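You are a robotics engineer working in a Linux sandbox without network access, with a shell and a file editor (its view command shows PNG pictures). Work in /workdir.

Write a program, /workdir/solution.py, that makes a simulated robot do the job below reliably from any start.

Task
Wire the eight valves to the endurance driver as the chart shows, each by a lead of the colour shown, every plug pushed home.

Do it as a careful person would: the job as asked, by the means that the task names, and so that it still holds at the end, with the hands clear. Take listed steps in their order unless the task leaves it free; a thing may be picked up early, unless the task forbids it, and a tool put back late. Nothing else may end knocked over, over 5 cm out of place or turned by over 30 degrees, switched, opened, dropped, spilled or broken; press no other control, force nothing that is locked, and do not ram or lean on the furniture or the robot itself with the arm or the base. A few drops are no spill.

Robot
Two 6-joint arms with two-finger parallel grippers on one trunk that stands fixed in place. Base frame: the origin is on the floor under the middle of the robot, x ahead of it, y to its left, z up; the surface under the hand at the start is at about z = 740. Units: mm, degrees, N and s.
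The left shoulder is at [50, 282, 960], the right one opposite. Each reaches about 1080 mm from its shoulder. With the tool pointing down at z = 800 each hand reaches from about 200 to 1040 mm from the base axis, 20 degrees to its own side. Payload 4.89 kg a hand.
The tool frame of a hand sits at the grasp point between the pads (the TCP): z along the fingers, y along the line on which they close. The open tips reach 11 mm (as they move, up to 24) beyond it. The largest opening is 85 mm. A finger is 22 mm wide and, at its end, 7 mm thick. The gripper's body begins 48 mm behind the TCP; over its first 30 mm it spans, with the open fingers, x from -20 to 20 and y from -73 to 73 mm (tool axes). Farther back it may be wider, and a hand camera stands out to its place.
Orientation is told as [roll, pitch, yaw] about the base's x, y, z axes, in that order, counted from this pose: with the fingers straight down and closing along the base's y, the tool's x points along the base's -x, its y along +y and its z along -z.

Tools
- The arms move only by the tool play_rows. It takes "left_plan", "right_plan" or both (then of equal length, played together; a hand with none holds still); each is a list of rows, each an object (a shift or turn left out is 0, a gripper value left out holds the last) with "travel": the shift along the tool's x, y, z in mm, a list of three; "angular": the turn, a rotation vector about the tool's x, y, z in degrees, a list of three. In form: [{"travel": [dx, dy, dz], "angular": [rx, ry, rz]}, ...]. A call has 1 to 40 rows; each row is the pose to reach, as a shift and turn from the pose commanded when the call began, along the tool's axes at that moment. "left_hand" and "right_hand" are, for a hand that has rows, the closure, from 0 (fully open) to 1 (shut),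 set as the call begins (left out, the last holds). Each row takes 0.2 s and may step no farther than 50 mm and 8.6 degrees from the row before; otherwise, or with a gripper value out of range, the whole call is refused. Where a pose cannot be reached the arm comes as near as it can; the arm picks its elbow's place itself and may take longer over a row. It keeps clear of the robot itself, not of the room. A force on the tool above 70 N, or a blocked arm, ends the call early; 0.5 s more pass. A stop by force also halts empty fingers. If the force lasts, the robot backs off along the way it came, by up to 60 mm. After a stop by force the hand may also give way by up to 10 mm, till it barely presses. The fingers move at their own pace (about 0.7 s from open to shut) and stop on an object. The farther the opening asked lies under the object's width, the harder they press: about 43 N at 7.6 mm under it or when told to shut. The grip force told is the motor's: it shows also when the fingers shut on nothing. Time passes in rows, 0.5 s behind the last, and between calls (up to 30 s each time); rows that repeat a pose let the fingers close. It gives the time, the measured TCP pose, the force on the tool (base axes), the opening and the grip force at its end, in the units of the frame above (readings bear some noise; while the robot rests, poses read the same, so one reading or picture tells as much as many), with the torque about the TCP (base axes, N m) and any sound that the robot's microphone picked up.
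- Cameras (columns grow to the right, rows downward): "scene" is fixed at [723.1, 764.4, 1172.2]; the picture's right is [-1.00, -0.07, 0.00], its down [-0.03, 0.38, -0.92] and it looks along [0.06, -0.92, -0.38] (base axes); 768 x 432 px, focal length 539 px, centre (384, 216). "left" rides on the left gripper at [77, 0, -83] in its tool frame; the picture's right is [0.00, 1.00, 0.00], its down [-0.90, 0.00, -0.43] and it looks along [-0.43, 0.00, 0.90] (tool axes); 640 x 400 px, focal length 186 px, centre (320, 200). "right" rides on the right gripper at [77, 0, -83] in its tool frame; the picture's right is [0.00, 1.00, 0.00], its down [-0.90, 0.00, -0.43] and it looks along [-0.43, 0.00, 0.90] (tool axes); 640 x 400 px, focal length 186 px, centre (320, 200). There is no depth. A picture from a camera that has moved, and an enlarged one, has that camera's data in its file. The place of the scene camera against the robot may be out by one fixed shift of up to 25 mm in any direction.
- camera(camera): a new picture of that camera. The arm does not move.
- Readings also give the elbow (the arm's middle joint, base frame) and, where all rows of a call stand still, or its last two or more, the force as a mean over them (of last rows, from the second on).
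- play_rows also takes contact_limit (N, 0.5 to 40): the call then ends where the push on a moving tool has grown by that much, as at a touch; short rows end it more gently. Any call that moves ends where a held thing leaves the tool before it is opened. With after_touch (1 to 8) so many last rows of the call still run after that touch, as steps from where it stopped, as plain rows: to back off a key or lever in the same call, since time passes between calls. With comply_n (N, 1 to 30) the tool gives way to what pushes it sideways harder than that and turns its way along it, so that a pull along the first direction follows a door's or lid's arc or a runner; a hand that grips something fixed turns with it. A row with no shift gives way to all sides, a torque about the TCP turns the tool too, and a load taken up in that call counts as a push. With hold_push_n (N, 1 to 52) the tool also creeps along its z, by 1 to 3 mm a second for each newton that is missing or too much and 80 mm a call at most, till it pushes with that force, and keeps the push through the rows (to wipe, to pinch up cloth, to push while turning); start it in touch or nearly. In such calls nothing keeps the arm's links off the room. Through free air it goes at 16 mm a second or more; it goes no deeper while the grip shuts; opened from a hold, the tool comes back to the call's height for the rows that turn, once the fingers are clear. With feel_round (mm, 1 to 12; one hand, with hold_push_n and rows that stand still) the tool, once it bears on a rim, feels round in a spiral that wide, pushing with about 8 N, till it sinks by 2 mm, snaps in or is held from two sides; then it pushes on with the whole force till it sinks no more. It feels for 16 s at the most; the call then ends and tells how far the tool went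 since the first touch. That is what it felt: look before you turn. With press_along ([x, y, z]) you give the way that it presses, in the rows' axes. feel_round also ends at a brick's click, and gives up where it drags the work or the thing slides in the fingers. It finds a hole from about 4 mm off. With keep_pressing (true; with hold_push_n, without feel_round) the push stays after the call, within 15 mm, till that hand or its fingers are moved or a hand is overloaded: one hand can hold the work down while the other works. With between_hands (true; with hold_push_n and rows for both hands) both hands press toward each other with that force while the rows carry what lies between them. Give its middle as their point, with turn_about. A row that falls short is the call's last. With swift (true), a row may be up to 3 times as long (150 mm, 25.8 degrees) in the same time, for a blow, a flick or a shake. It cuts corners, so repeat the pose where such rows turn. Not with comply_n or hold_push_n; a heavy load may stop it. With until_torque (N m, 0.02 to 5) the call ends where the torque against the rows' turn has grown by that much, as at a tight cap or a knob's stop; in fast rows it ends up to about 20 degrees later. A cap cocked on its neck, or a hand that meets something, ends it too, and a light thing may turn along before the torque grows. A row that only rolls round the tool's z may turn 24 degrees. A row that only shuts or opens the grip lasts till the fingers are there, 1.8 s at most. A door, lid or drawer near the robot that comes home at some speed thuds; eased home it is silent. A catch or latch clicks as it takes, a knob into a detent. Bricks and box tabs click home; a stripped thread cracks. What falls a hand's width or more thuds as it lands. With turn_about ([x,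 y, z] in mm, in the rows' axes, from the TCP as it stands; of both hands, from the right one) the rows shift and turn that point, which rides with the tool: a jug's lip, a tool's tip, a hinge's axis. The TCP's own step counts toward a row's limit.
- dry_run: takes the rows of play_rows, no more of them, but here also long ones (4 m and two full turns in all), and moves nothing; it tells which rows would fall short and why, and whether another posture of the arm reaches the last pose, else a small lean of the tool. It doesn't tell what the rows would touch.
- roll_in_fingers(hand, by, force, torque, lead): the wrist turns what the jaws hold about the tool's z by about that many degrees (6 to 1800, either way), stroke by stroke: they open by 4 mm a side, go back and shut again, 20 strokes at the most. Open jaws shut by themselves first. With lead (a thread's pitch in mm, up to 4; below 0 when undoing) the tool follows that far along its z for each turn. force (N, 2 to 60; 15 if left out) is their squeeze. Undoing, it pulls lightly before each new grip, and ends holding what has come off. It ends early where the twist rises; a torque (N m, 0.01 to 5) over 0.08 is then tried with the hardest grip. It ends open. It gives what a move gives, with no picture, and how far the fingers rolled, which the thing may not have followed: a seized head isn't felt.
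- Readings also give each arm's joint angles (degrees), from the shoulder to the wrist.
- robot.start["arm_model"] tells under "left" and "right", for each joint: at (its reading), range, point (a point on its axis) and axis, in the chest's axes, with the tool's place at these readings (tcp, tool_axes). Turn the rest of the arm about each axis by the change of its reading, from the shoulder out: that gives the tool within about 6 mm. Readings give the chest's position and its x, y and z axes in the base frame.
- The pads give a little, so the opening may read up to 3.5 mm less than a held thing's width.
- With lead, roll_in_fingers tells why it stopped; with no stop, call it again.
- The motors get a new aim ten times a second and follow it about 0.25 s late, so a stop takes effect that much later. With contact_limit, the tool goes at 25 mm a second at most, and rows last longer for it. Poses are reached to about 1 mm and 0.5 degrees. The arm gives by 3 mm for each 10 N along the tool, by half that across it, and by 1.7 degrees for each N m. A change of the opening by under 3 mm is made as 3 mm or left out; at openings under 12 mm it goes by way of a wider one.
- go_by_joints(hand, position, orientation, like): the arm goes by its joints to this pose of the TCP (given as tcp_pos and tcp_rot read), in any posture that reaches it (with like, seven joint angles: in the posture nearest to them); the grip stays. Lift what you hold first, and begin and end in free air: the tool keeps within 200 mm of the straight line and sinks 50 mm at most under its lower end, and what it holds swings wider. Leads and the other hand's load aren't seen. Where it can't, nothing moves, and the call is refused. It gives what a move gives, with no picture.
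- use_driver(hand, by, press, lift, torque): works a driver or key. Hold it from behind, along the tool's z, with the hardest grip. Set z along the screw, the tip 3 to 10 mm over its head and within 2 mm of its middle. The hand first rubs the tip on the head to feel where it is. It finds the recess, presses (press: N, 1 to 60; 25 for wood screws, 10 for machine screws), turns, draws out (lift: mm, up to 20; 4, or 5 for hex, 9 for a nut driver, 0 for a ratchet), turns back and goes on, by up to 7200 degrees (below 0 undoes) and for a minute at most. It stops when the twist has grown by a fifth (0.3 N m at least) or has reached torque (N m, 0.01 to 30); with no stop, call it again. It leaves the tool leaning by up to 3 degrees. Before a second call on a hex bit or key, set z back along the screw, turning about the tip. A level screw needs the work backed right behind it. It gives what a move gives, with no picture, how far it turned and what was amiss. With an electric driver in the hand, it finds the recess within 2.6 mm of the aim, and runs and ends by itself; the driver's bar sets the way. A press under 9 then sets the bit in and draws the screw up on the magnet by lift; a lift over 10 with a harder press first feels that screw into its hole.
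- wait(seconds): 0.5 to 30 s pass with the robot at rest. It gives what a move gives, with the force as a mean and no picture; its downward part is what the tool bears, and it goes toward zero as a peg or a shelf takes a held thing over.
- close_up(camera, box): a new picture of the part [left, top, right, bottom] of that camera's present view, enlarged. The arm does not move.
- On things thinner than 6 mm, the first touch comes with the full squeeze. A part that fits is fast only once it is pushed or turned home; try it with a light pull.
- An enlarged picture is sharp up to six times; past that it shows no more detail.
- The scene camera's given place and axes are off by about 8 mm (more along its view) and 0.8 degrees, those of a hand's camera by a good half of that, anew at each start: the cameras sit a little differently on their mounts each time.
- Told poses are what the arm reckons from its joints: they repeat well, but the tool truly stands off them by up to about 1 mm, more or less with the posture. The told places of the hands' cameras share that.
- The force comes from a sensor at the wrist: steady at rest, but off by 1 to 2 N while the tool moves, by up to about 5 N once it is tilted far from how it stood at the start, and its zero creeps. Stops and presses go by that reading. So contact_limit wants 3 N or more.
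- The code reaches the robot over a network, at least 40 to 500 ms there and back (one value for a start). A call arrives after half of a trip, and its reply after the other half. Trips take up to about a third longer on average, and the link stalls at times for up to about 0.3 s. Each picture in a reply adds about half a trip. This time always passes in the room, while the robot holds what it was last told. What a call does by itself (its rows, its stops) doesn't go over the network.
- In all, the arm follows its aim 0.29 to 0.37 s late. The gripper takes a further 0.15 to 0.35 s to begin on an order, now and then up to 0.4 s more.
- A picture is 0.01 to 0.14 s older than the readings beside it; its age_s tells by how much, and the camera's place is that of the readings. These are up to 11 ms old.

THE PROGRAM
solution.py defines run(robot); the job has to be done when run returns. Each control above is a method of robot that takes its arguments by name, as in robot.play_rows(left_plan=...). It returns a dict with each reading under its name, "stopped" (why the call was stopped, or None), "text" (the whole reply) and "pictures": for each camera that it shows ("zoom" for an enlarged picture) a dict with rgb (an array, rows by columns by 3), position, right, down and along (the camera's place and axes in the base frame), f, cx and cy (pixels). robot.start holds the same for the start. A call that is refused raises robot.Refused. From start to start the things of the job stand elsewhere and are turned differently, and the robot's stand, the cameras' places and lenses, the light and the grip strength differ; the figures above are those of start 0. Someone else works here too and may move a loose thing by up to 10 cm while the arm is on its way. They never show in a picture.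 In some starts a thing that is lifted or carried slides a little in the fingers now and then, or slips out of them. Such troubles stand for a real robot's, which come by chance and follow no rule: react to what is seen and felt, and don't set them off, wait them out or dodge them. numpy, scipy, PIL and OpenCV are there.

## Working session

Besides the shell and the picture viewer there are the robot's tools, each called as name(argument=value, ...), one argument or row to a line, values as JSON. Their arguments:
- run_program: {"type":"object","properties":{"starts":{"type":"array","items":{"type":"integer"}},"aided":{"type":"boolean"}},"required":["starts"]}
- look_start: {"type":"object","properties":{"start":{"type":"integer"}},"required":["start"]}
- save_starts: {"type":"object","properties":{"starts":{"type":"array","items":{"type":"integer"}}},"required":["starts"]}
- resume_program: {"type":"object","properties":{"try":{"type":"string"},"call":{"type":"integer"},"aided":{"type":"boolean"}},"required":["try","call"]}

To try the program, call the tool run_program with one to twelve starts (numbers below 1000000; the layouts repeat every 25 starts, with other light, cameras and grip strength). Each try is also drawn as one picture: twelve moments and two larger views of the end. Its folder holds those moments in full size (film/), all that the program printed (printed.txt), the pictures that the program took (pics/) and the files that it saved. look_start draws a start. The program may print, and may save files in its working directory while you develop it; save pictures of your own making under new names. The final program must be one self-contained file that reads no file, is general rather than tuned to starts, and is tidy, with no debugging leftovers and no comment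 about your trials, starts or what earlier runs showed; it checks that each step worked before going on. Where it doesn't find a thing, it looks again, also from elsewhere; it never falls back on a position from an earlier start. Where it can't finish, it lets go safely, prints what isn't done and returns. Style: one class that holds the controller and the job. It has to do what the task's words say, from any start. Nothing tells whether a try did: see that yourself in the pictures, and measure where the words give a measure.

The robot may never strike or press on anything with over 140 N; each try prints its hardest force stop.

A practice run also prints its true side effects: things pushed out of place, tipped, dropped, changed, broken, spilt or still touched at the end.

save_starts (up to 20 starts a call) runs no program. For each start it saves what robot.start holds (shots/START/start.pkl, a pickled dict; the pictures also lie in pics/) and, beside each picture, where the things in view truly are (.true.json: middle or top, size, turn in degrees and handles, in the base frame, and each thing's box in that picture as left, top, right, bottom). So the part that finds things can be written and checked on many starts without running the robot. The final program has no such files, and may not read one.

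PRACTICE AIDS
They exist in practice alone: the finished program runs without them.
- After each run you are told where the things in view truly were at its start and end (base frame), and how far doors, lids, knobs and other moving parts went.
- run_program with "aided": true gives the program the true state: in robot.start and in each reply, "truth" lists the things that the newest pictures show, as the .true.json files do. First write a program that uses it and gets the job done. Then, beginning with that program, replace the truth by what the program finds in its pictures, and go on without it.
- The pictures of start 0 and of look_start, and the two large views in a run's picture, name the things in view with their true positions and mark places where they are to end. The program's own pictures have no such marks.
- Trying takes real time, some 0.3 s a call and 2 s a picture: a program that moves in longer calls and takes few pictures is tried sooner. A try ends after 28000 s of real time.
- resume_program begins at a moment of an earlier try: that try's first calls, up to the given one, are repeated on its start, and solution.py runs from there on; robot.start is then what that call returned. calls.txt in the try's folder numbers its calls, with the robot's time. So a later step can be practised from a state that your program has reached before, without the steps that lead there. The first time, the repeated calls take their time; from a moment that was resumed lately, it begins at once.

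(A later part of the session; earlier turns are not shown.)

```bash
cd /workdir && ls && wc -l c_*.py && cat c_job.py
```

```text
body.py
c_cam.py
c_chart.py
c_dev.py
c_exp.py
c_exp2.py
c_geom.py
c_head.py
c_job.py
c_pick.py
c_plug.py
c_pre.py
c_rig.py
c_run.py
c_setup.py
cal.py
devlib.py
e1.py
e2.py
e3.py
e4.py
e5.py
e6.py
ends.py
final_v6.py
final_v7.py
kin.py
lint.py
mk.sh
mkfinal.py
mklight.py
mkmid.py
mont.py
off.py
old3
parts
pics
pk.py
resume.txt
runs
shots
solution.py
start0
sub.py
t1.py
t10.py
t11.py
t12.py
t13.py
t14.py
t15.py
t16.py
t17.py
t18.py
t19.py
t2.py
t20.py
t21.py
t22.py
t23.py
t24.py
t25.py
t26.py
t27.py
t28.py
t29.py
t3.py
t30.py
t4.py
t5.py
t6.py
t7.py
t8.py
t9.py
v
   83 c_cam.py
   95 c_chart.py
   79 c_dev.py
   64 c_exp.py
   54 c_exp2.py
  130 c_geom.py
   66 c_head.py
  412 c_job.py
  176 c_pick.py
  199 c_plug.py
   16 c_pre.py
  109 c_rig.py
    5 c_run.py
   46 c_setup.py
 1534 total
    # Handing over

    @staticmethod
    def ideal_hold(colour=None):
        return {"colour": colour, "middle": HOLD_PLACE, "axis": HOLD_AXIS, "along": 0,
                "ready": False}

    def holding_pose(self, heading, middle, axis, plug):
        """The tool's pose that puts a plug held thus at the middle and along the axis."""
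        axes = self.attitude(heading, HOLD_PITCH)
        axes = Rotation.align_vectors([axis], [axes @ plug["axis"]])[0].as_matrix() @ axes
        return middle - axes @ plug["middle"], axes

    def station(self, hand, aside, height):
        """A place over the free table, straight ahead of the robot."""
        return np.array([self.on_rig(125, 0, 0)[0], SIDE[hand] * aside, self.table + height])

    def offering(self, hand):
        """The tool's axes with which the cord leaves the held plug upward, toward the other hand.

        A cord that falls to that side is not twisted once the plugs stand side by side.
        """
        tail = self.held[hand]["axis"]
        pitch = 60 if tail[0] > 0 else 72 + 0.6 * np.degrees(np.arctan2(tail[2], -tail[0]))
        return (self.turn(X * SIDE[hand] * 20)
                @ self.attitude(-SIDE[hand] * 25, np.clip(pitch, 45, 75)))

    def hanging_offset(self, hand):
        """Where the free plug hangs from the offering hand."""
        plug, axes = self.held[hand], self.offering(hand)
        tail = axes @ plug["axis"]
        return (axes @ plug["middle"] + 45 * self.unit(tail * [1, 1, 0])
                - (333 - 45 * tail[2] - plug["along"]) * Z)

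    def hang_from(self, hand):
        """Lets the lead hang from this hand alone."""
        other, place = OTHER[hand], self.aim[hand][0]
        offset, axes = self.hanging_offset(hand), self.offering(hand)
        high = self.station(hand, abs(offset[1]), CATCH_HEIGHT - offset[2])
        high, _ = self.within_reach(hand, [(high - drop * Z, axes) for drop in range(0, 101, 10)])
        if other not in self.held:
            self.move({hand: [(place + max(0, high[2] - 150 - place[2]) * Z, axes), (high, axes)]},
                      speed=120, ramp=1.2)
            return
        if place[2] < self.aim[other][0][2] + 200:
            lower = self.held[other]
            low = self.holding_pose(-SIDE[other] * 25, high + offset + (10 + lower["along"]) * Z, Z,
                                    lower)
            self.move({hand: [(self.station(hand, 105, 440), axes), (high, axes)],
                       other: [(self.station(other, 105, 440), self.offering(other)), low]},
                      speed=120)
        drop = 35 + self.held.pop(other)["along"]
        self.grip(other, 70)
        place, axes = self.aim[other]
        self.move({other: [(place - 45 * self.unit(axes[:, 2] * [1, 1, 0]) - drop * Z, axes)]})

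    def sight_hanging(self, hand, plug, spreads):
        for spread in spreads:
            view = self.look_at(hand, plug["middle"], spread + 30)
            found = self.hanging_plug(view, plug["colour"], plug["middle"], spread)
            self.show(view, [found])
            self.note(f"hanging {self.brief(found)}")
            if found:
                return found
        raise Trouble("the hanging plug is not in sight")

    def await_rest(self, hand, plug, spreads, calm):
        """Watches the hanging plug until it swings by less than calm."""
        for _ in range(8):
            seen = [self.sight_hanging(hand, plug, spreads) for _ in range(3)]
            plug = dict(plug, middle=np.mean([one["middle"] for one in seen], 0),
                        axis=self.unit(np.mean([one["axis"] for one in seen], 0)))
            swing = np.ptp([one["middle"] for one in seen], axis=0).max()
            if swing < calm:
                break
            self.state = self.robot.wait(seconds=float(np.clip(2.5 * np.log(swing / 2), 1, 8)))
        return plug

    def catch(self, hand):
        """Takes the plug that hangs from the other hand."""
        other, heading = OTHER[hand], -SIDE[hand] * (25, 25, 50, 5)[self.setbacks % 4]
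        hold = self.ideal_hold(self.held[other]["colour"])
        plug = dict(hold, middle=self.aim[other][0] + self.hanging_offset(other), axis=Z)
        ahead = self.turn(Z * heading) @ X

        def before(distance, lean):
            slant = np.cross(Z, plug["axis"])
            axis = self.turn(self.unit(slant) * min(lean, self.angle(Z, plug["axis"]))) @ Z
            middle = plug["middle"] - distance * ahead
            return {hand: [self.holding_pose(heading, middle, axis, hold)]}

        self.move(before(130, 0), openings={hand: 70}, rest=1)
        plug = self.await_rest(hand, plug, (80, 80, 130, 130), 25)
        self.move(before(55, 15), rest=1)
        plug = self.await_rest(hand, plug, (35, 60, 60), 4)
        lean = np.clip(self.angle(Z, plug["axis"]) - 12, 32, 50)
        self.travel(before(0, lean), speed=100, rest=1)
        expected, plug = plug["middle"], self.sight_hanging(hand, plug, (15, 35))
        if np.linalg.norm(plug["middle"] - expected) > 3:
            self.travel(before(0, lean), speed=50, rest=1)
        self.grip(hand, 0)
        if self.opening(hand) < CORD_GRIP:
            raise Trouble("the fingers missed the hanging plug")
        self.held[hand] = hold
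        self.measure_held(hand)

    def measure_held(self, hand):
        """Measures how the plug sits between the pads; it must sit well enough to go home."""
        plug = self.held[hand]
        plug["ready"] = False
        place, axes = self.pose(hand)
        camera = self.view_in_tool(hand)
        for radius in (30, 42):
            view = self.look_at(hand, place + axes @ (plug["middle"] - 5 * plug["axis"]), radius)
            view.update(place=camera["place"], axes=camera["axes"])
            found = self.gripped_plug(view, plug)
            self.show(view, [found], True)
            self.note(f"held {hand} {self.brief(found)} width {self.opening(hand)}")
            if (found and PLUG_GRIP < self.opening(hand) < WIDEST_GRIP
                    and np.linalg.norm(found["middle"] - HOLD_PLACE) < 7
                    and self.angle(found["axis"], self.turn(-6 * Y) @ HOLD_AXIS) < 18):
                plug.update(middle=found["middle"], axis=found["axis"], ready=True)
                return
        raise Trouble("the plug sits badly in the fingers")

    # Plugging in

    def seat_pose(self, hand, socket, back, left, height, lean=0.0, swivel=0.0):
        """The pose that holds the face of the plug's collar so far from the socket."""
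        frame = self.turn(Z * self.rig[1])
        middle = self.sockets[hand][socket] + frame @ [back, left, height - COLLAR_END]
        heading = self.rig[1] - SIDE[hand] * 15 * (socket in DRIVER) + swivel
        return self.holding_pose(heading, middle, frame @ self.turn(Y * lean) @ Z,
                                 self.held.get(hand, self.ideal_hold()))

    def push(self, hand, socket, back, left, swivel):
        """Pushes the plug down and tries it with a light pull; tells whether it is home."""
        def pose(height):
            return self.seat_pose(hand, socket, back, left, height, swivel=swivel)

        def press(height):
            self.glide({hand: [pose(height)]}, speed=15, ramp=0.2)
            self.note(f"push {socket} {back} {left} {height:.1f}: off {self.pose(hand)[0] - home} F {self.force(hand) - zero} {'snap' in self.state['text']}")
            return self.pose(hand)[0][2] - home[2]

        self.travel({hand: [pose(13.5)]}, speed=50, rest=1)
        zero, home = self.force(hand), self.seat_pose(hand, socket, 0, 0, 0, swivel=swivel)[0]
        for height in (3, -7, -11):
            short = press(height)
            if "snap" in self.state["text"] and short < 2.5:
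                offset = self.pose(hand)[0] - home
                if press(short + 1.5) < short + 1.1:
                    self.sockets[hand] += 0.4 * np.clip(offset, -1.5, 1.5)
                    return True
                break
            if short > 8.7 or self.force(hand)[2] - zero[2] > 26 or self.state["stopped"]:
                break
        self.travel({hand: [pose(16)]}, speed=30, ramp=0.2)
        return False

    def sweep(self, hand, socket, swivel):
        """Comes down anew and brushes any cord off the socket with the plug's pin."""
        self.travel({hand: [self.seat_pose(hand, socket, back, 0, height, swivel=swivel)
                            for back, height in ((0, 60), (-12, 60), (-12, 12.8))]}, speed=60)
        self.travel({hand: [self.seat_pose(hand, socket, 8, 0, 12.8, swivel=swivel)]},
                    speed=30, ramp=0.2)

    def plug_in(self, hand, socket):
        self.travel({hand: [self.seat_pose(hand, socket, 0, 0, 55)]}, speed=80)
        self.show(self.look_at(hand, self.sockets[hand][socket], 45), [])
        self.measure_held(hand)
        turned = 0
        for back, left, swivel in ((0, 0, 0), (-1.5, 0, 0), (1.5, 0, 0), (0, 0, 15), (0, 1.5, 15),
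                                   (0, -1.5, 15), (0, 0, -15), (-3, 0, -15), (3, 0, -15)):
            if swivel != turned:
                self.sweep(hand, socket, swivel)
                turned = swivel
            if self.push(hand, socket, back, left, swivel):
                self.plugged.add(socket)
                del self.held[hand]
                self.grip(hand, 23)
                self.withdraw(hand)
                return
            self.measure_held(hand)
        self.held[hand]["ready"] = False
        raise Trouble("the plug does not go home")

    def withdraw(self, hand):
        """Draws the open fingers back from a seated plug and moves the hand out of the way."""
        place, axes = self.aim[hand]
        clear = place - 140 * axes[:, 2]
        self.travel({hand: [(clear, axes)]}, speed=100)
        self.move({hand: [(clear + 60 * SIDE[hand] * Y + 60 * Z, axes),
                          (clear + 120 * SIDE[hand] * Y + 170 * Z, axes)]})

    def plug_valve(self, hand, link):
        """Brings both ends down leaning back, so that the cord falls behind the sockets."""
        other, (channel, valve, _) = OTHER[hand], link
        self.move({one: [(self.station(one, 105, 380),
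                          self.attitude(-SIDE[one] * 15, HOLD_PITCH - CARRY_LEAN))]
                   for one in HANDS}, speed=120)
        for one in HANDS:
            self.measure_held(one)
        self.snap("carry")
        aside = ROW_PLACES[valve] - ROW_PLACES[channel] + SIDE[other] * 180
        beside = [self.within_reach(other, [
            self.seat_pose(other, channel, 110 - 60 * ease, aside, height,
                           CARRY_LEAN - 15 * ease, -SIDE[other] * 15 * ease)
            for ease in np.linspace(0, 1, 5)]) for height in (165, 120)]
        self.move({hand: [self.seat_pose(hand, valve, 60, 0, 150, CARRY_LEAN),
                          self.seat_pose(hand, valve, 30, 0, 95)], other: beside}, speed=120)
        self.plug_in(hand, valve)

    def plug_driver(self, hand, link):
        self.move({hand: [self.seat_pose(hand, link[0], 60, 0, 95, CARRY_LEAN / 2)]}, speed=100)
        self.plug_in(hand, link[0])

    def unplug(self, hand, socket, colour):
        """Takes a seated end out again, so that the lead's other end can be caught anew."""
        other = OTHER[hand]
        if other in self.held:
            self.raise_held(170)
            place = self.sockets[hand][socket] + [110, SIDE[other] * 180, 135]
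            self.move({other: [(place, self.aim[other][1])]}, speed=100)
        else:
            self.stand_aside(other, self.sockets[hand][socket])
        height, swivel = ((0, 0), (0, 0), (4, -12), (0, 12), (4, 0))[self.setbacks % 5]
        place, axes = self.seat_pose(hand, socket, 0, 0, height, swivel=SIDE[hand] * swivel)
        clear = place - 120 * axes[:, 2]
        self.travel({hand: [(clear + 150 * Z, axes), (clear, axes)]}, openings={hand: 24})
        self.travel({hand: [(place - 25 * axes[:, 2], axes)]}, speed=100)
        if not self.glide({hand: [(place, axes)]}, speed=25, ramp=0.2, contact_limit=10):
            raise Trouble("the fingers do not get round the seated plug")
        self.grip(hand, 0)
        if self.opening(hand) > WIDEST_GRIP:
            self.grip(hand, 24)
            raise Trouble("the fingers did not close on the plug alone")
        self.plugged.remove(socket)
        if self.opening(hand) < PLUG_GRIP:
            self.grip(hand, 24)
            raise Trouble("the seated plug is gone")
        self.held[hand] = dict(self.ideal_hold(colour), middle=HOLD_PLACE - height * HOLD_AXIS,
                               ready=True)
        self.travel({hand: [(place + 25 * Z, axes)]}, speed=15, ramp=0.2)
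        self.raise_held(250 if other in self.held else 430)
        self.snap("unplugged")

    def inspect(self):
        """Looks whether all plugs still sit; a link with a loose end is opened again."""
        doubtful = set(self.plugged)
        for back, aside, height, pitch in ((-110, 170, 290, 40), (-150, 120, 230, 55),
                                           (-80, 240, 250, 35)):
            self.move(self.both(back, aside, height, 0, pitch), rest=1)
            for hand in HANDS:
                view = self.look_at(hand, self.on_rig(0, SIDE[hand] * 170, 75), 130)
                self.show(view, [])
                self.note("seated " + str({socket: round(float(self.seated_share(view, self.sockets[hand][socket])), 2) for socket in sorted(doubtful) if SIDE[hand] * ROW_PLACES[socket] > 0}))
                doubtful -= {socket for socket in doubtful
                             if self.seated_share(view, self.sockets[hand][socket]) > 0.7}
            if not doubtful:
                break
        self.plugged -= doubtful
        self.inspected = True
        self.snap("done")
        loose = [link for link in self.wired if doubtful & set(link[:2])]
        if loose:
            self.links = sorted(loose, key=lambda link: doubtful >= set(link[:2])) + self.links
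            self.wired = [link for link in self.wired if link not in loose]
            raise Trouble("a plug has come out")

    # Recovering

    def retreat(self, hand):
        """Takes an empty hand that is down at the work away along its fingers, then up."""
        place, axes = self.aim[hand]
        if place[2] < self.table + 220:
            heading = np.degrees(np.arctan2(-axes[0, 1], axes[1, 1]))
            clear = place - 130 * axes[:, 2] if axes[2, 2] > -0.85 else place + 90 * Z
            self.glide({hand: [(clear, axes)]}, speed=100)
            self.move({hand: [(np.array([*clear[:2], self.table + 290]),
                               self.attitude(heading, 35))]})

    def stand_aside(self, hand, point):
        """Moves an empty hand well to its own side of the point."""
        aside = max(300, 330 + SIDE[hand] * self.to_rig(point)[1])
        self.move({hand: [(self.on_rig(-40, SIDE[hand] * aside, 330), self.attitude(0, 35))]})

    def raise_held(self, height):
        """Takes the holding hands up together; a lead that has caught is left behind the rig."""
        lift = max(self.table + height - self.aim[hand][0][2] for hand in self.held)
        paths = {hand: [(self.aim[hand][0] + lift * Z, self.aim[hand][1])] for hand in self.held}
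        if lift > 10 and not self.glide(paths, speed=25, contact_limit=25):
            self.glide({hand: [(self.on_rig(150, self.to_rig(place)[1], 170), axes)]
                        for hand, (place, axes) in self.aim.items() if hand in self.held},
                       speed=25, contact_limit=25)
            self.let_go()
            raise Trouble("the lead has caught on something")
        self.aim.update({hand: self.pose(hand) for hand in paths if not self.arrived(hand)})

    def set_down(self):
        """Lays the held lead on the free table and lets go of it."""
        if len(self.held) == 2:
            self.hang_from(max(HANDS, key=lambda hand: self.aim[hand][0][2]))
        for hand in list(self.held):
            left = self.to_rig(self.aim[hand][0])[1]
            self.stand_aside(OTHER[hand], self.aim[hand][0])
            if self.plugged & set(self.links[0][:2]):
                over, down = self.on_rig(110, left, 190), self.on_rig(130, left, 50)
            else:
                over = self.on_rig(170, left, 330)
                down = self.on_rig(170, left + SIDE[hand] * 150, 50)
            self.travel({hand: [(over, self.attitude(0, 35)), (down, self.attitude(0, 5))]},
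                        speed=100)
            self.let_go()
            self.retreat(hand)

    def let_go(self):
        hands, self.held = list(self.held), {}
        for hand in hands:
            self.grip(hand, 50)

    def regroup(self):
        """After a setback: notes what each hand still holds and takes the hands off the work."""
        self.state = self.robot.wait(seconds=1.5)
        self.aim = {hand: self.pose(hand) for hand in HANDS}
        held, self.held = self.held, {}
        for hand, plug in held.items():
            self.grip(hand, 0)
            plug["ready"] &= self.opening(hand) > PLUG_GRIP
        self.held = {hand: plug for hand, plug in held.items() if self.opening(hand) > CORD_GRIP}
        self.note(f"regroup {[self.opening(hand) for hand in HANDS]} {list(self.held)}")
        empty = [hand for hand in HANDS if hand not in self.held]
        for hand in empty:
            self.retreat(hand)
        if self.held and not self.plugged & set(self.links[0][:2]):
            for hand in empty:
                self.stand_aside(hand, self.aim[OTHER[hand]][0])
            self.raise_held(430 if empty else 200)

    # The whole job

    def step(self):
        """Does the next stage of the first open link."""
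        link = channel, valve, colour = self.links[0]
        outer, inner = HANDS if valve < channel else HANDS[::-1]
        ready = [hand for hand in self.held if self.held[hand]["ready"]]
        self.note(f"STEP {link} held {list(self.held)} ready {ready} plugged {sorted(self.plugged)}")
        if {channel, valve} <= self.plugged:
            self.wired.append(self.links.pop(0))
            self.inspected = False
        elif valve in self.plugged and inner in ready:
            self.plug_driver(inner, link)
        elif valve in self.plugged:
            self.unplug(outer, valve, colour)
        elif channel in self.plugged:
            self.unplug(inner, channel, colour)
        elif len(ready) == 2:
            self.plug_valve(outer, link)
        elif self.held:
            holder = max(ready or self.held, key=lambda hand: self.aim[hand][0][2])
            self.hang_from(holder)
            self.catch(OTHER[holder])
        else:
            self.pick()

    def carry_on(self):
        """Works from the present state to the end of the job, or to the next setback."""
        if not self.links and not self.wired:
            self.find_rig()
            self.measure_sockets()
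            self.read_chart()
        while self.links or not self.inspected:
            self.mark()
            if self.inspected:
                self.step()
            else:
                self.inspect()
                self.setbacks = 0

    def attempt(self, *stages):
        """Runs the stages in turn and tells whether all of them worked."""
        try:
            for stage in stages:
                stage()
        except (Trouble, ArithmeticError, LookupError, ValueError, self.robot.Refused) as trouble:
            print("Setback:", trouble)
            self.note(f"TROUBLE {trouble!r} {[self.opening(hand) for hand in HANDS]}")
            self.snap("trouble")
            self.setbacks += 1
            return False
        return True

    def report(self):
        if not self.links and not self.wired:
            print("Not done: no valve is wired.")
        for channel, valve, colour in self.links:
            print(f"Not done: channel {CHANNEL_NAMES[DRIVER.index(channel)]} to valve "
                  f"{VALVE_NAMES[VALVES.index(valve)]} with a {colour} lead.")
        if not self.inspected:
            print("Not done: the last check that every plug still sits.")

    def work(self):
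        """Does the job. A lead that keeps causing setbacks is laid down and taken anew."""
        recovery = []
        for _ in range(MOST_SETBACKS):
            if self.attempt(*recovery, self.carry_on):
                print("All eight valves are wired.")
                return
            recovery = [self.regroup] + [self.set_down] * (self.setbacks % 5 == 0)
        if not self.attempt(self.regroup, self.set_down):
            self.attempt(self.let_go, self.regroup)
        self.report()
```

```bash
cd /workdir && ls runs/022_start2016 | head -80; grep -n -E "TROUBLE|SHORT|STEP|FAULT" runs/022_start2016/log.txt | tail -80
```

```text
calls.txt
ck_0021_t21.9.pkl
ck_0031_t42.7.pkl
ck_0039_t60.1.pkl
ck_0049_t81.1.pkl
ck_0062_t98.1.pkl
ck_0077_t118.2.pkl
ck_0090_t143.1.pkl
ck_0100_t161.5.pkl
ck_0103_t163.6.pkl
ck_0113_t184.2.pkl
ck_0130_t211.0.pkl
ck_0145_t231.0.pkl
ck_0158_t257.3.pkl
ck_0167_t271.4.pkl
ck_0176_t299.2.pkl
ck_0189_t316.4.pkl
ck_0202_t342.3.pkl
ck_0212_t360.9.pkl
ck_0215_t363.0.pkl
ck_0225_t383.5.pkl
ck_0232_t397.6.pkl
ck_0242_t418.0.pkl
ck_0259_t445.4.pkl
ck_0274_t465.2.pkl
ck_0287_t492.3.pkl
ck_0333_t565.2.pkl
ck_0336_t567.7.pkl
ck_0346_t588.4.pkl
ck_0363_t614.9.pkl
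ck_0382_t645.8.pkl
ck_0401_t686.6.pkl
ck_0422_t725.3.pkl
ck_0435_t751.9.pkl
ck_0445_t769.8.pkl
ck_0448_t772.1.pkl
ck_0458_t793.1.pkl
ck_0475_t818.7.pkl
ck_0497_t853.0.pkl
ck_0505_t863.1.pkl
ck_0524_t887.7.pkl
ck_0537_t914.1.pkl
ck_0555_t943.6.pkl
ck_0558_t946.1.pkl
ck_0568_t966.4.pkl
ck_0597_t1012.1.pkl
ck_0612_t1032.8.pkl
ck_0634_t1085.6.pkl
ck_0647_t1102.6.pkl
ck_0660_t1128.2.pkl
ck_0670_t1146.5.pkl
ck_0673_t1148.8.pkl
ck_0683_t1168.4.pkl
ck_0708_t1210.1.pkl
ck_0713_t1219.0.pkl
ck_0718_t1225.8.pkl
ck_0723_t1231.3.pkl
ck_0756_t1287.1.pkl
ck_0773_t1322.1.pkl
ck_0804_t1369.0.pkl
ck_0814_t1387.3.pkl
ck_0836_t1422.6.pkl
ck_0854_t1448.3.pkl
ck_0877_t1478.1.pkl
ck_0890_t1505.2.pkl
ck_0900_t1523.7.pkl
ck_0903_t1526.3.pkl
ck_0913_t1545.4.pkl
ck_0930_t1572.4.pkl
ck_0953_t1611.6.pkl
ck_0966_t1637.2.pkl
ck_0978_t1657.3.pkl
ck_0987_t1685.2.pkl
ck_1000_t1702.8.pkl
ck_1013_t1728.9.pkl
ck_1023_t1747.4.pkl
film
film.png
log.txt
n001_fault.jpg
118:[363 c215 s0] STEP (4, 1, 'yellow') held [] ready [] plugged [3, 6, 9, 12]
123:[384 c225 s0] STEP (11, 14, 'blue') held ['right'] ready [] plugged [3, 6, 9, 12]
124:[384 c225 s0] FAULT lift lead 2
126:[394 c229 s0] TROUBLE Trouble('the lead slipped out of the fingers') [0.0, 0.0]
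128:[398 c232 s0] STEP (11, 14, 'blue') held [] ready [] plugged [3, 6, 9, 12]
133:[418 c242 s0] STEP (4, 1, 'yellow') held ['right'] ready [] plugged [3, 6, 9, 12]
145:[445 c259 s0] STEP (4, 1, 'yellow') held ['right', 'left'] ready ['left'] plugged [3, 6, 9, 12]
154:[465 c274 s0] STEP (4, 1, 'yellow') held ['left', 'right'] ready ['left', 'right'] plugged [3, 6, 9, 12]
161:[492 c287 s0] STEP (4, 1, 'yellow') held ['right'] ready ['right'] plugged [1, 3, 6, 9, 12]
182:[565 c333 s0] STEP (4, 1, 'yellow') held [] ready [] plugged [1, 3, 4, 6, 9, 12]
185:[568 c336 s0] STEP (11, 14, 'blue') held [] ready [] plugged [1, 3, 4, 6, 9, 12]
190:[588 c346 s0] STEP (7, 2, 'yellow') held ['left'] ready [] plugged [1, 3, 4, 6, 9, 12]
202:[615 c363 s0] STEP (7, 2, 'yellow') held ['left', 'right'] ready ['right'] plugged [1, 3, 4, 6, 9, 12]
214:[646 c382 s0] STEP (7, 2, 'yellow') held ['right', 'left'] ready ['right', 'left'] plugged [1, 3, 4, 6, 9, 12]
218:[658 c388 s0] FAULT outer_over lead 3
219:[666 c392 s0] TROUBLE Trouble('the lead slipped out of the fingers') [0.0, 13.7]
221:[687 c401 s0] STEP (7, 2, 'yellow') held ['right'] ready ['right'] plugged [1, 3, 4, 6, 9, 12]
236:[725 c422 s0] STEP (7, 2, 'yellow') held ['right', 'left'] ready ['right', 'left'] plugged [1, 3, 4, 6, 9, 12]
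243:[752 c435 s0] STEP (7, 2, 'yellow') held ['right'] ready ['right'] plugged [1, 2, 3, 4, 6, 9, 12]
248:[770 c445 s0] STEP (7, 2, 'yellow') held [] ready [] plugged [1, 2, 3, 4, 6, 7, 9, 12]
251:[772 c448 s0] STEP (11, 14, 'blue') held [] ready [] plugged [1, 2, 3, 4, 6, 7, 9, 12]
256:[793 c458 s0] STEP (11, 14, 'blue') held ['left'] ready [] plugged [1, 2, 3, 4, 6, 7, 9, 12]
268:[819 c475 s0] STEP (11, 14, 'blue') held ['left', 'right'] ready ['right'] plugged [1, 2, 3, 4, 6, 7, 9, 12]
269:[827 c478 s0] FAULT swap lead 4
281:[853 c497 s0] STEP (11, 14, 'blue') held ['right', 'left'] ready ['right', 'left'] plugged [1, 2, 3, 4, 6, 7, 9, 12]
285:[857 c501 s0] TROUBLE Trouble('the plug sits badly in the fingers') [14.8, 14.8]
287:[863 c505 s0] STEP (11, 14, 'blue') held ['right', 'left'] ready ['left'] plugged [1, 2, 3, 4, 6, 7, 9, 12]
299:[888 c524 s0] STEP (11, 14, 'blue') held ['left', 'right'] ready ['left', 'right'] plugged [1, 2, 3, 4, 6, 7, 9, 12]
306:[914 c537 s0] STEP (11, 14, 'blue') held ['left'] ready ['left'] plugged [1, 2, 3, 4, 6, 7, 9, 12, 14]
315:[944 c555 s0] STEP (11, 14, 'blue') held [] ready [] plugged [1, 2, 3, 4, 6, 7, 9, 11, 12, 14]
318:[946 c558 s0] STEP (8, 13, 'blue') held [] ready [] plugged [1, 2, 3, 4, 6, 7, 9, 11, 12, 14]
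323:[966 c568 s0] STEP (8, 13, 'blue') held ['left'] ready [] plugged [1, 2, 3, 4, 6, 7, 9, 11, 12, 14]
344:[1012 c597 s0] STEP (8, 13, 'blue') held ['left', 'right'] ready ['right'] plugged [1, 2, 3, 4, 6, 7, 9, 11, 12, 14]
353:[1033 c612 s0] STEP (8, 13, 'blue') held ['right', 'left'] ready ['right', 'left'] plugged [1, 2, 3, 4, 6, 7, 9, 11, 12, 14]
359:[1050 c621 s0] FAULT inner_mid lead 5
361:[1057 c625 s0] TROUBLE Trouble('the lead slipped out of the fingers') [0.0, 14.4]
364:[1086 c634 s0] STEP (8, 13, 'blue') held ['right'] ready ['right'] plugged [1, 2, 3, 4, 6, 7, 9, 11, 12, 14]
373:[1103 c647 s0] STEP (8, 13, 'blue') held ['right', 'left'] ready ['right', 'left'] plugged [1, 2, 3, 4, 6, 7, 9, 11, 12, 14]
380:[1128 c660 s0] STEP (8, 13, 'blue') held ['left'] ready ['left'] plugged [1, 2, 3, 4, 6, 7, 9, 11, 12, 13, 14]
385:[1146 c670 s0] STEP (8, 13, 'blue') held [] ready [] plugged [1, 2, 3, 4, 6, 7, 8, 9, 11, 12, 13, 14]
388:[1149 c673 s0] STEP (5, 0, 'blue') held [] ready [] plugged [1, 2, 3, 4, 6, 7, 8, 9, 11, 12, 13, 14]
393:[1168 c683 s0] STEP (5, 0, 'blue') held ['right'] ready [] plugged [1, 2, 3, 4, 6, 7, 8, 9, 11, 12, 13, 14]
411:[1210 c708 s0] STEP (5, 0, 'blue') held ['right', 'left'] ready ['left'] plugged [1, 2, 3, 4, 6, 7, 8, 9, 11, 12, 13, 14]
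412:[1214 c709 s0] TROUBLE Trouble('the arm was stopped on its way: stopped in row 14 (right hand): the force on the tool passed its limit at 84 N (the readings are from after the stop); the commanded pose is now the measured one') [14.8, 2.9]
414:[1219 c713 s0] STEP (5, 0, 'blue') held ['right', 'left'] ready ['left'] plugged [1, 2, 3, 4, 6, 7, 8, 9, 11, 12, 13, 14]
415:[1221 c714 s0] TROUBLE Trouble('the arm was stopped on its way: stopped in row 8 (right hand): the force on the tool passed its limit at 87 N (the readings are from after the stop); the commanded pose is now the measured one') [14.8, 2.9]
417:[1226 c718 s0] STEP (5, 0, 'blue') held ['right', 'left'] ready ['left'] plugged [1, 2, 3, 4, 6, 7, 8, 9, 11, 12, 13, 14]
418:[1228 c719 s0] TROUBLE Trouble('the arm was stopped on its way: stopped in row 8 (right hand): the force on the tool passed its limit at 83 N (the readings are from after the stop); the commanded pose is now the measured one') [14.8, 2.9]
420:[1231 c723 s0] STEP (5, 0, 'blue') held ['right', 'left'] ready ['left'] plugged [1, 2, 3, 4, 6, 7, 8, 9, 11, 12, 13, 14]
421:[1238 c726 s0] SHORT [('right', ([ 790.1,  -26.9, 1025.6]), ([ 789.63,  -27.75, 1013.49]))]
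422:[1239 c727 s0] SHORT [('right', ([ 788.7,  -28.5, 1001.5]), ([ 789.63,  -27.75, 1013.49]))]
443:[1287 c756 s0] STEP (5, 0, 'blue') held ['left', 'right'] ready ['left', 'right'] plugged [1, 2, 3, 4, 6, 7, 8, 9, 11, 12, 13, 14]
446:[1298 c760 s0] FAULT carry lead 6
447:[1305 c764 s0] TROUBLE Trouble('the lead slipped out of the fingers') [0.0, 14.0]
449:[1322 c773 s0] STEP (5, 0, 'blue') held ['right'] ready ['right'] plugged [1, 2, 3, 4, 6, 7, 8, 9, 11, 12, 13, 14]
450:[1324 c774 s0] SHORT [('right', ([ 797. ,  246.8, 1064.4]), ([ 835.29,  -43.85, 1345.61]))]
466:[1346 c793 s0] SHORT [('left', ([ 870.5,   -4.6, 1089.6]), ([ 877.75,   -7.26, 1089.49]))]
467:[1347 c794 s0] SHORT [('left', ([ 870.4,   -4.4, 1089.3]), ([ 877.75,   -7.26, 1089.49]))]
468:[1348 c795 s0] SHORT [('left', ([ 870.3,   -4.4, 1088.7]), ([ 877.75,   -7.26, 1089.49]))]
469:[1348 c795 s0] TROUBLE Trouble('the arm does not reach its goal') [69.9, 14.0]
471:[1369 c804 s0] STEP (5, 0, 'blue') held [] ready [] plugged [1, 2, 3, 4, 6, 7, 8, 9, 11, 12, 13, 14]
476:[1387 c814 s0] STEP (5, 0, 'blue') held ['right'] ready [] plugged [1, 2, 3, 4, 6, 7, 8, 9, 11, 12, 13, 14]
489:[1416 c832 s0] TROUBLE Trouble('the plug sits badly in the fingers') [14.8, 14.8]
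491:[1423 c836 s0] STEP (5, 0, 'blue') held ['right', 'left'] ready [] plugged [1, 2, 3, 4, 6, 7, 8, 9, 11, 12, 13, 14]
503:[1448 c854 s0] STEP (5, 0, 'blue') held ['right', 'left'] ready ['left'] plugged [1, 2, 3, 4, 6, 7, 8, 9, 11, 12, 13, 14]
518:[1478 c877 s0] STEP (5, 0, 'blue') held ['left', 'right'] ready ['left', 'right'] plugged [1, 2, 3, 4, 6, 7, 8, 9, 11, 12, 13, 14]
525:[1505 c890 s0] STEP (5, 0, 'blue') held ['right'] ready ['right'] plugged [0, 1, 2, 3, 4, 6, 7, 8, 9, 11, 12, 13, 14]
530:[1524 c900 s0] STEP (5, 0, 'blue') held [] ready [] plugged [0, 1, 2, 3, 4, 5, 6, 7, 8, 9, 11, 12, 13, 14]
533:[1526 c903 s0] STEP (10, 15, 'yellow') held [] ready [] plugged [0, 1, 2, 3, 4, 5, 6, 7, 8, 9, 11, 12, 13, 14]
538:[1545 c913 s0] STEP (10, 15, 'yellow') held ['right'] ready [] plugged [0, 1, 2, 3, 4, 5, 6, 7, 8, 9, 11, 12, 13, 14]
550:[1572 c930 s0] STEP (10, 15, 'yellow') held ['right', 'left'] ready ['left'] plugged [0, 1, 2, 3, 4, 5, 6, 7, 8, 9, 11, 12, 13, 14]
565:[1612 c953 s0] STEP (10, 15, 'yellow') held ['left', 'right'] ready ['left', 'right'] plugged [0, 1, 2, 3, 4, 5, 6, 7, 8, 9, 11, 12, 13, 14]
572:[1637 c966 s0] STEP (10, 15, 'yellow') held ['left'] ready ['left'] plugged [0, 1, 2, 3, 4, 5, 6, 7, 8, 9, 11, 12, 13, 14, 15]
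574:[1641 c969 s0] FAULT inner_over lead 7
575:[1650 c973 s0] TROUBLE Trouble('the lead slipped out of the fingers') [0.0, 23.1]
577:[1657 c978 s0] STEP (10, 15, 'yellow') held [] ready [] plugged [0, 1, 2, 3, 4, 5, 6, 7, 8, 9, 11, 12, 13, 14, 15]
579:[1685 c987 s0] STEP (10, 15, 'yellow') held ['right'] ready ['right'] plugged [0, 1, 2, 3, 4, 5, 6, 7, 8, 9, 11, 12, 13, 14]
588:[1703 c1000 s0] STEP (10, 15, 'yellow') held ['right', 'left'] ready ['right', 'left'] plugged [0, 1, 2, 3, 4, 5, 6, 7, 8, 9, 11, 12, 13, 14]
595:[1729 c1013 s0] STEP (10, 15, 'yellow') held ['left'] ready ['left'] plugged [0, 1, 2, 3, 4, 5, 6, 7, 8, 9, 11, 12, 13, 14, 15]
600:[1747 c1023 s0] STEP (10, 15, 'yellow') held [] ready [] plugged [0, 1, 2, 3, 4, 5, 6, 7, 8, 9, 10, 11, 12, 13, 14, 15]
```

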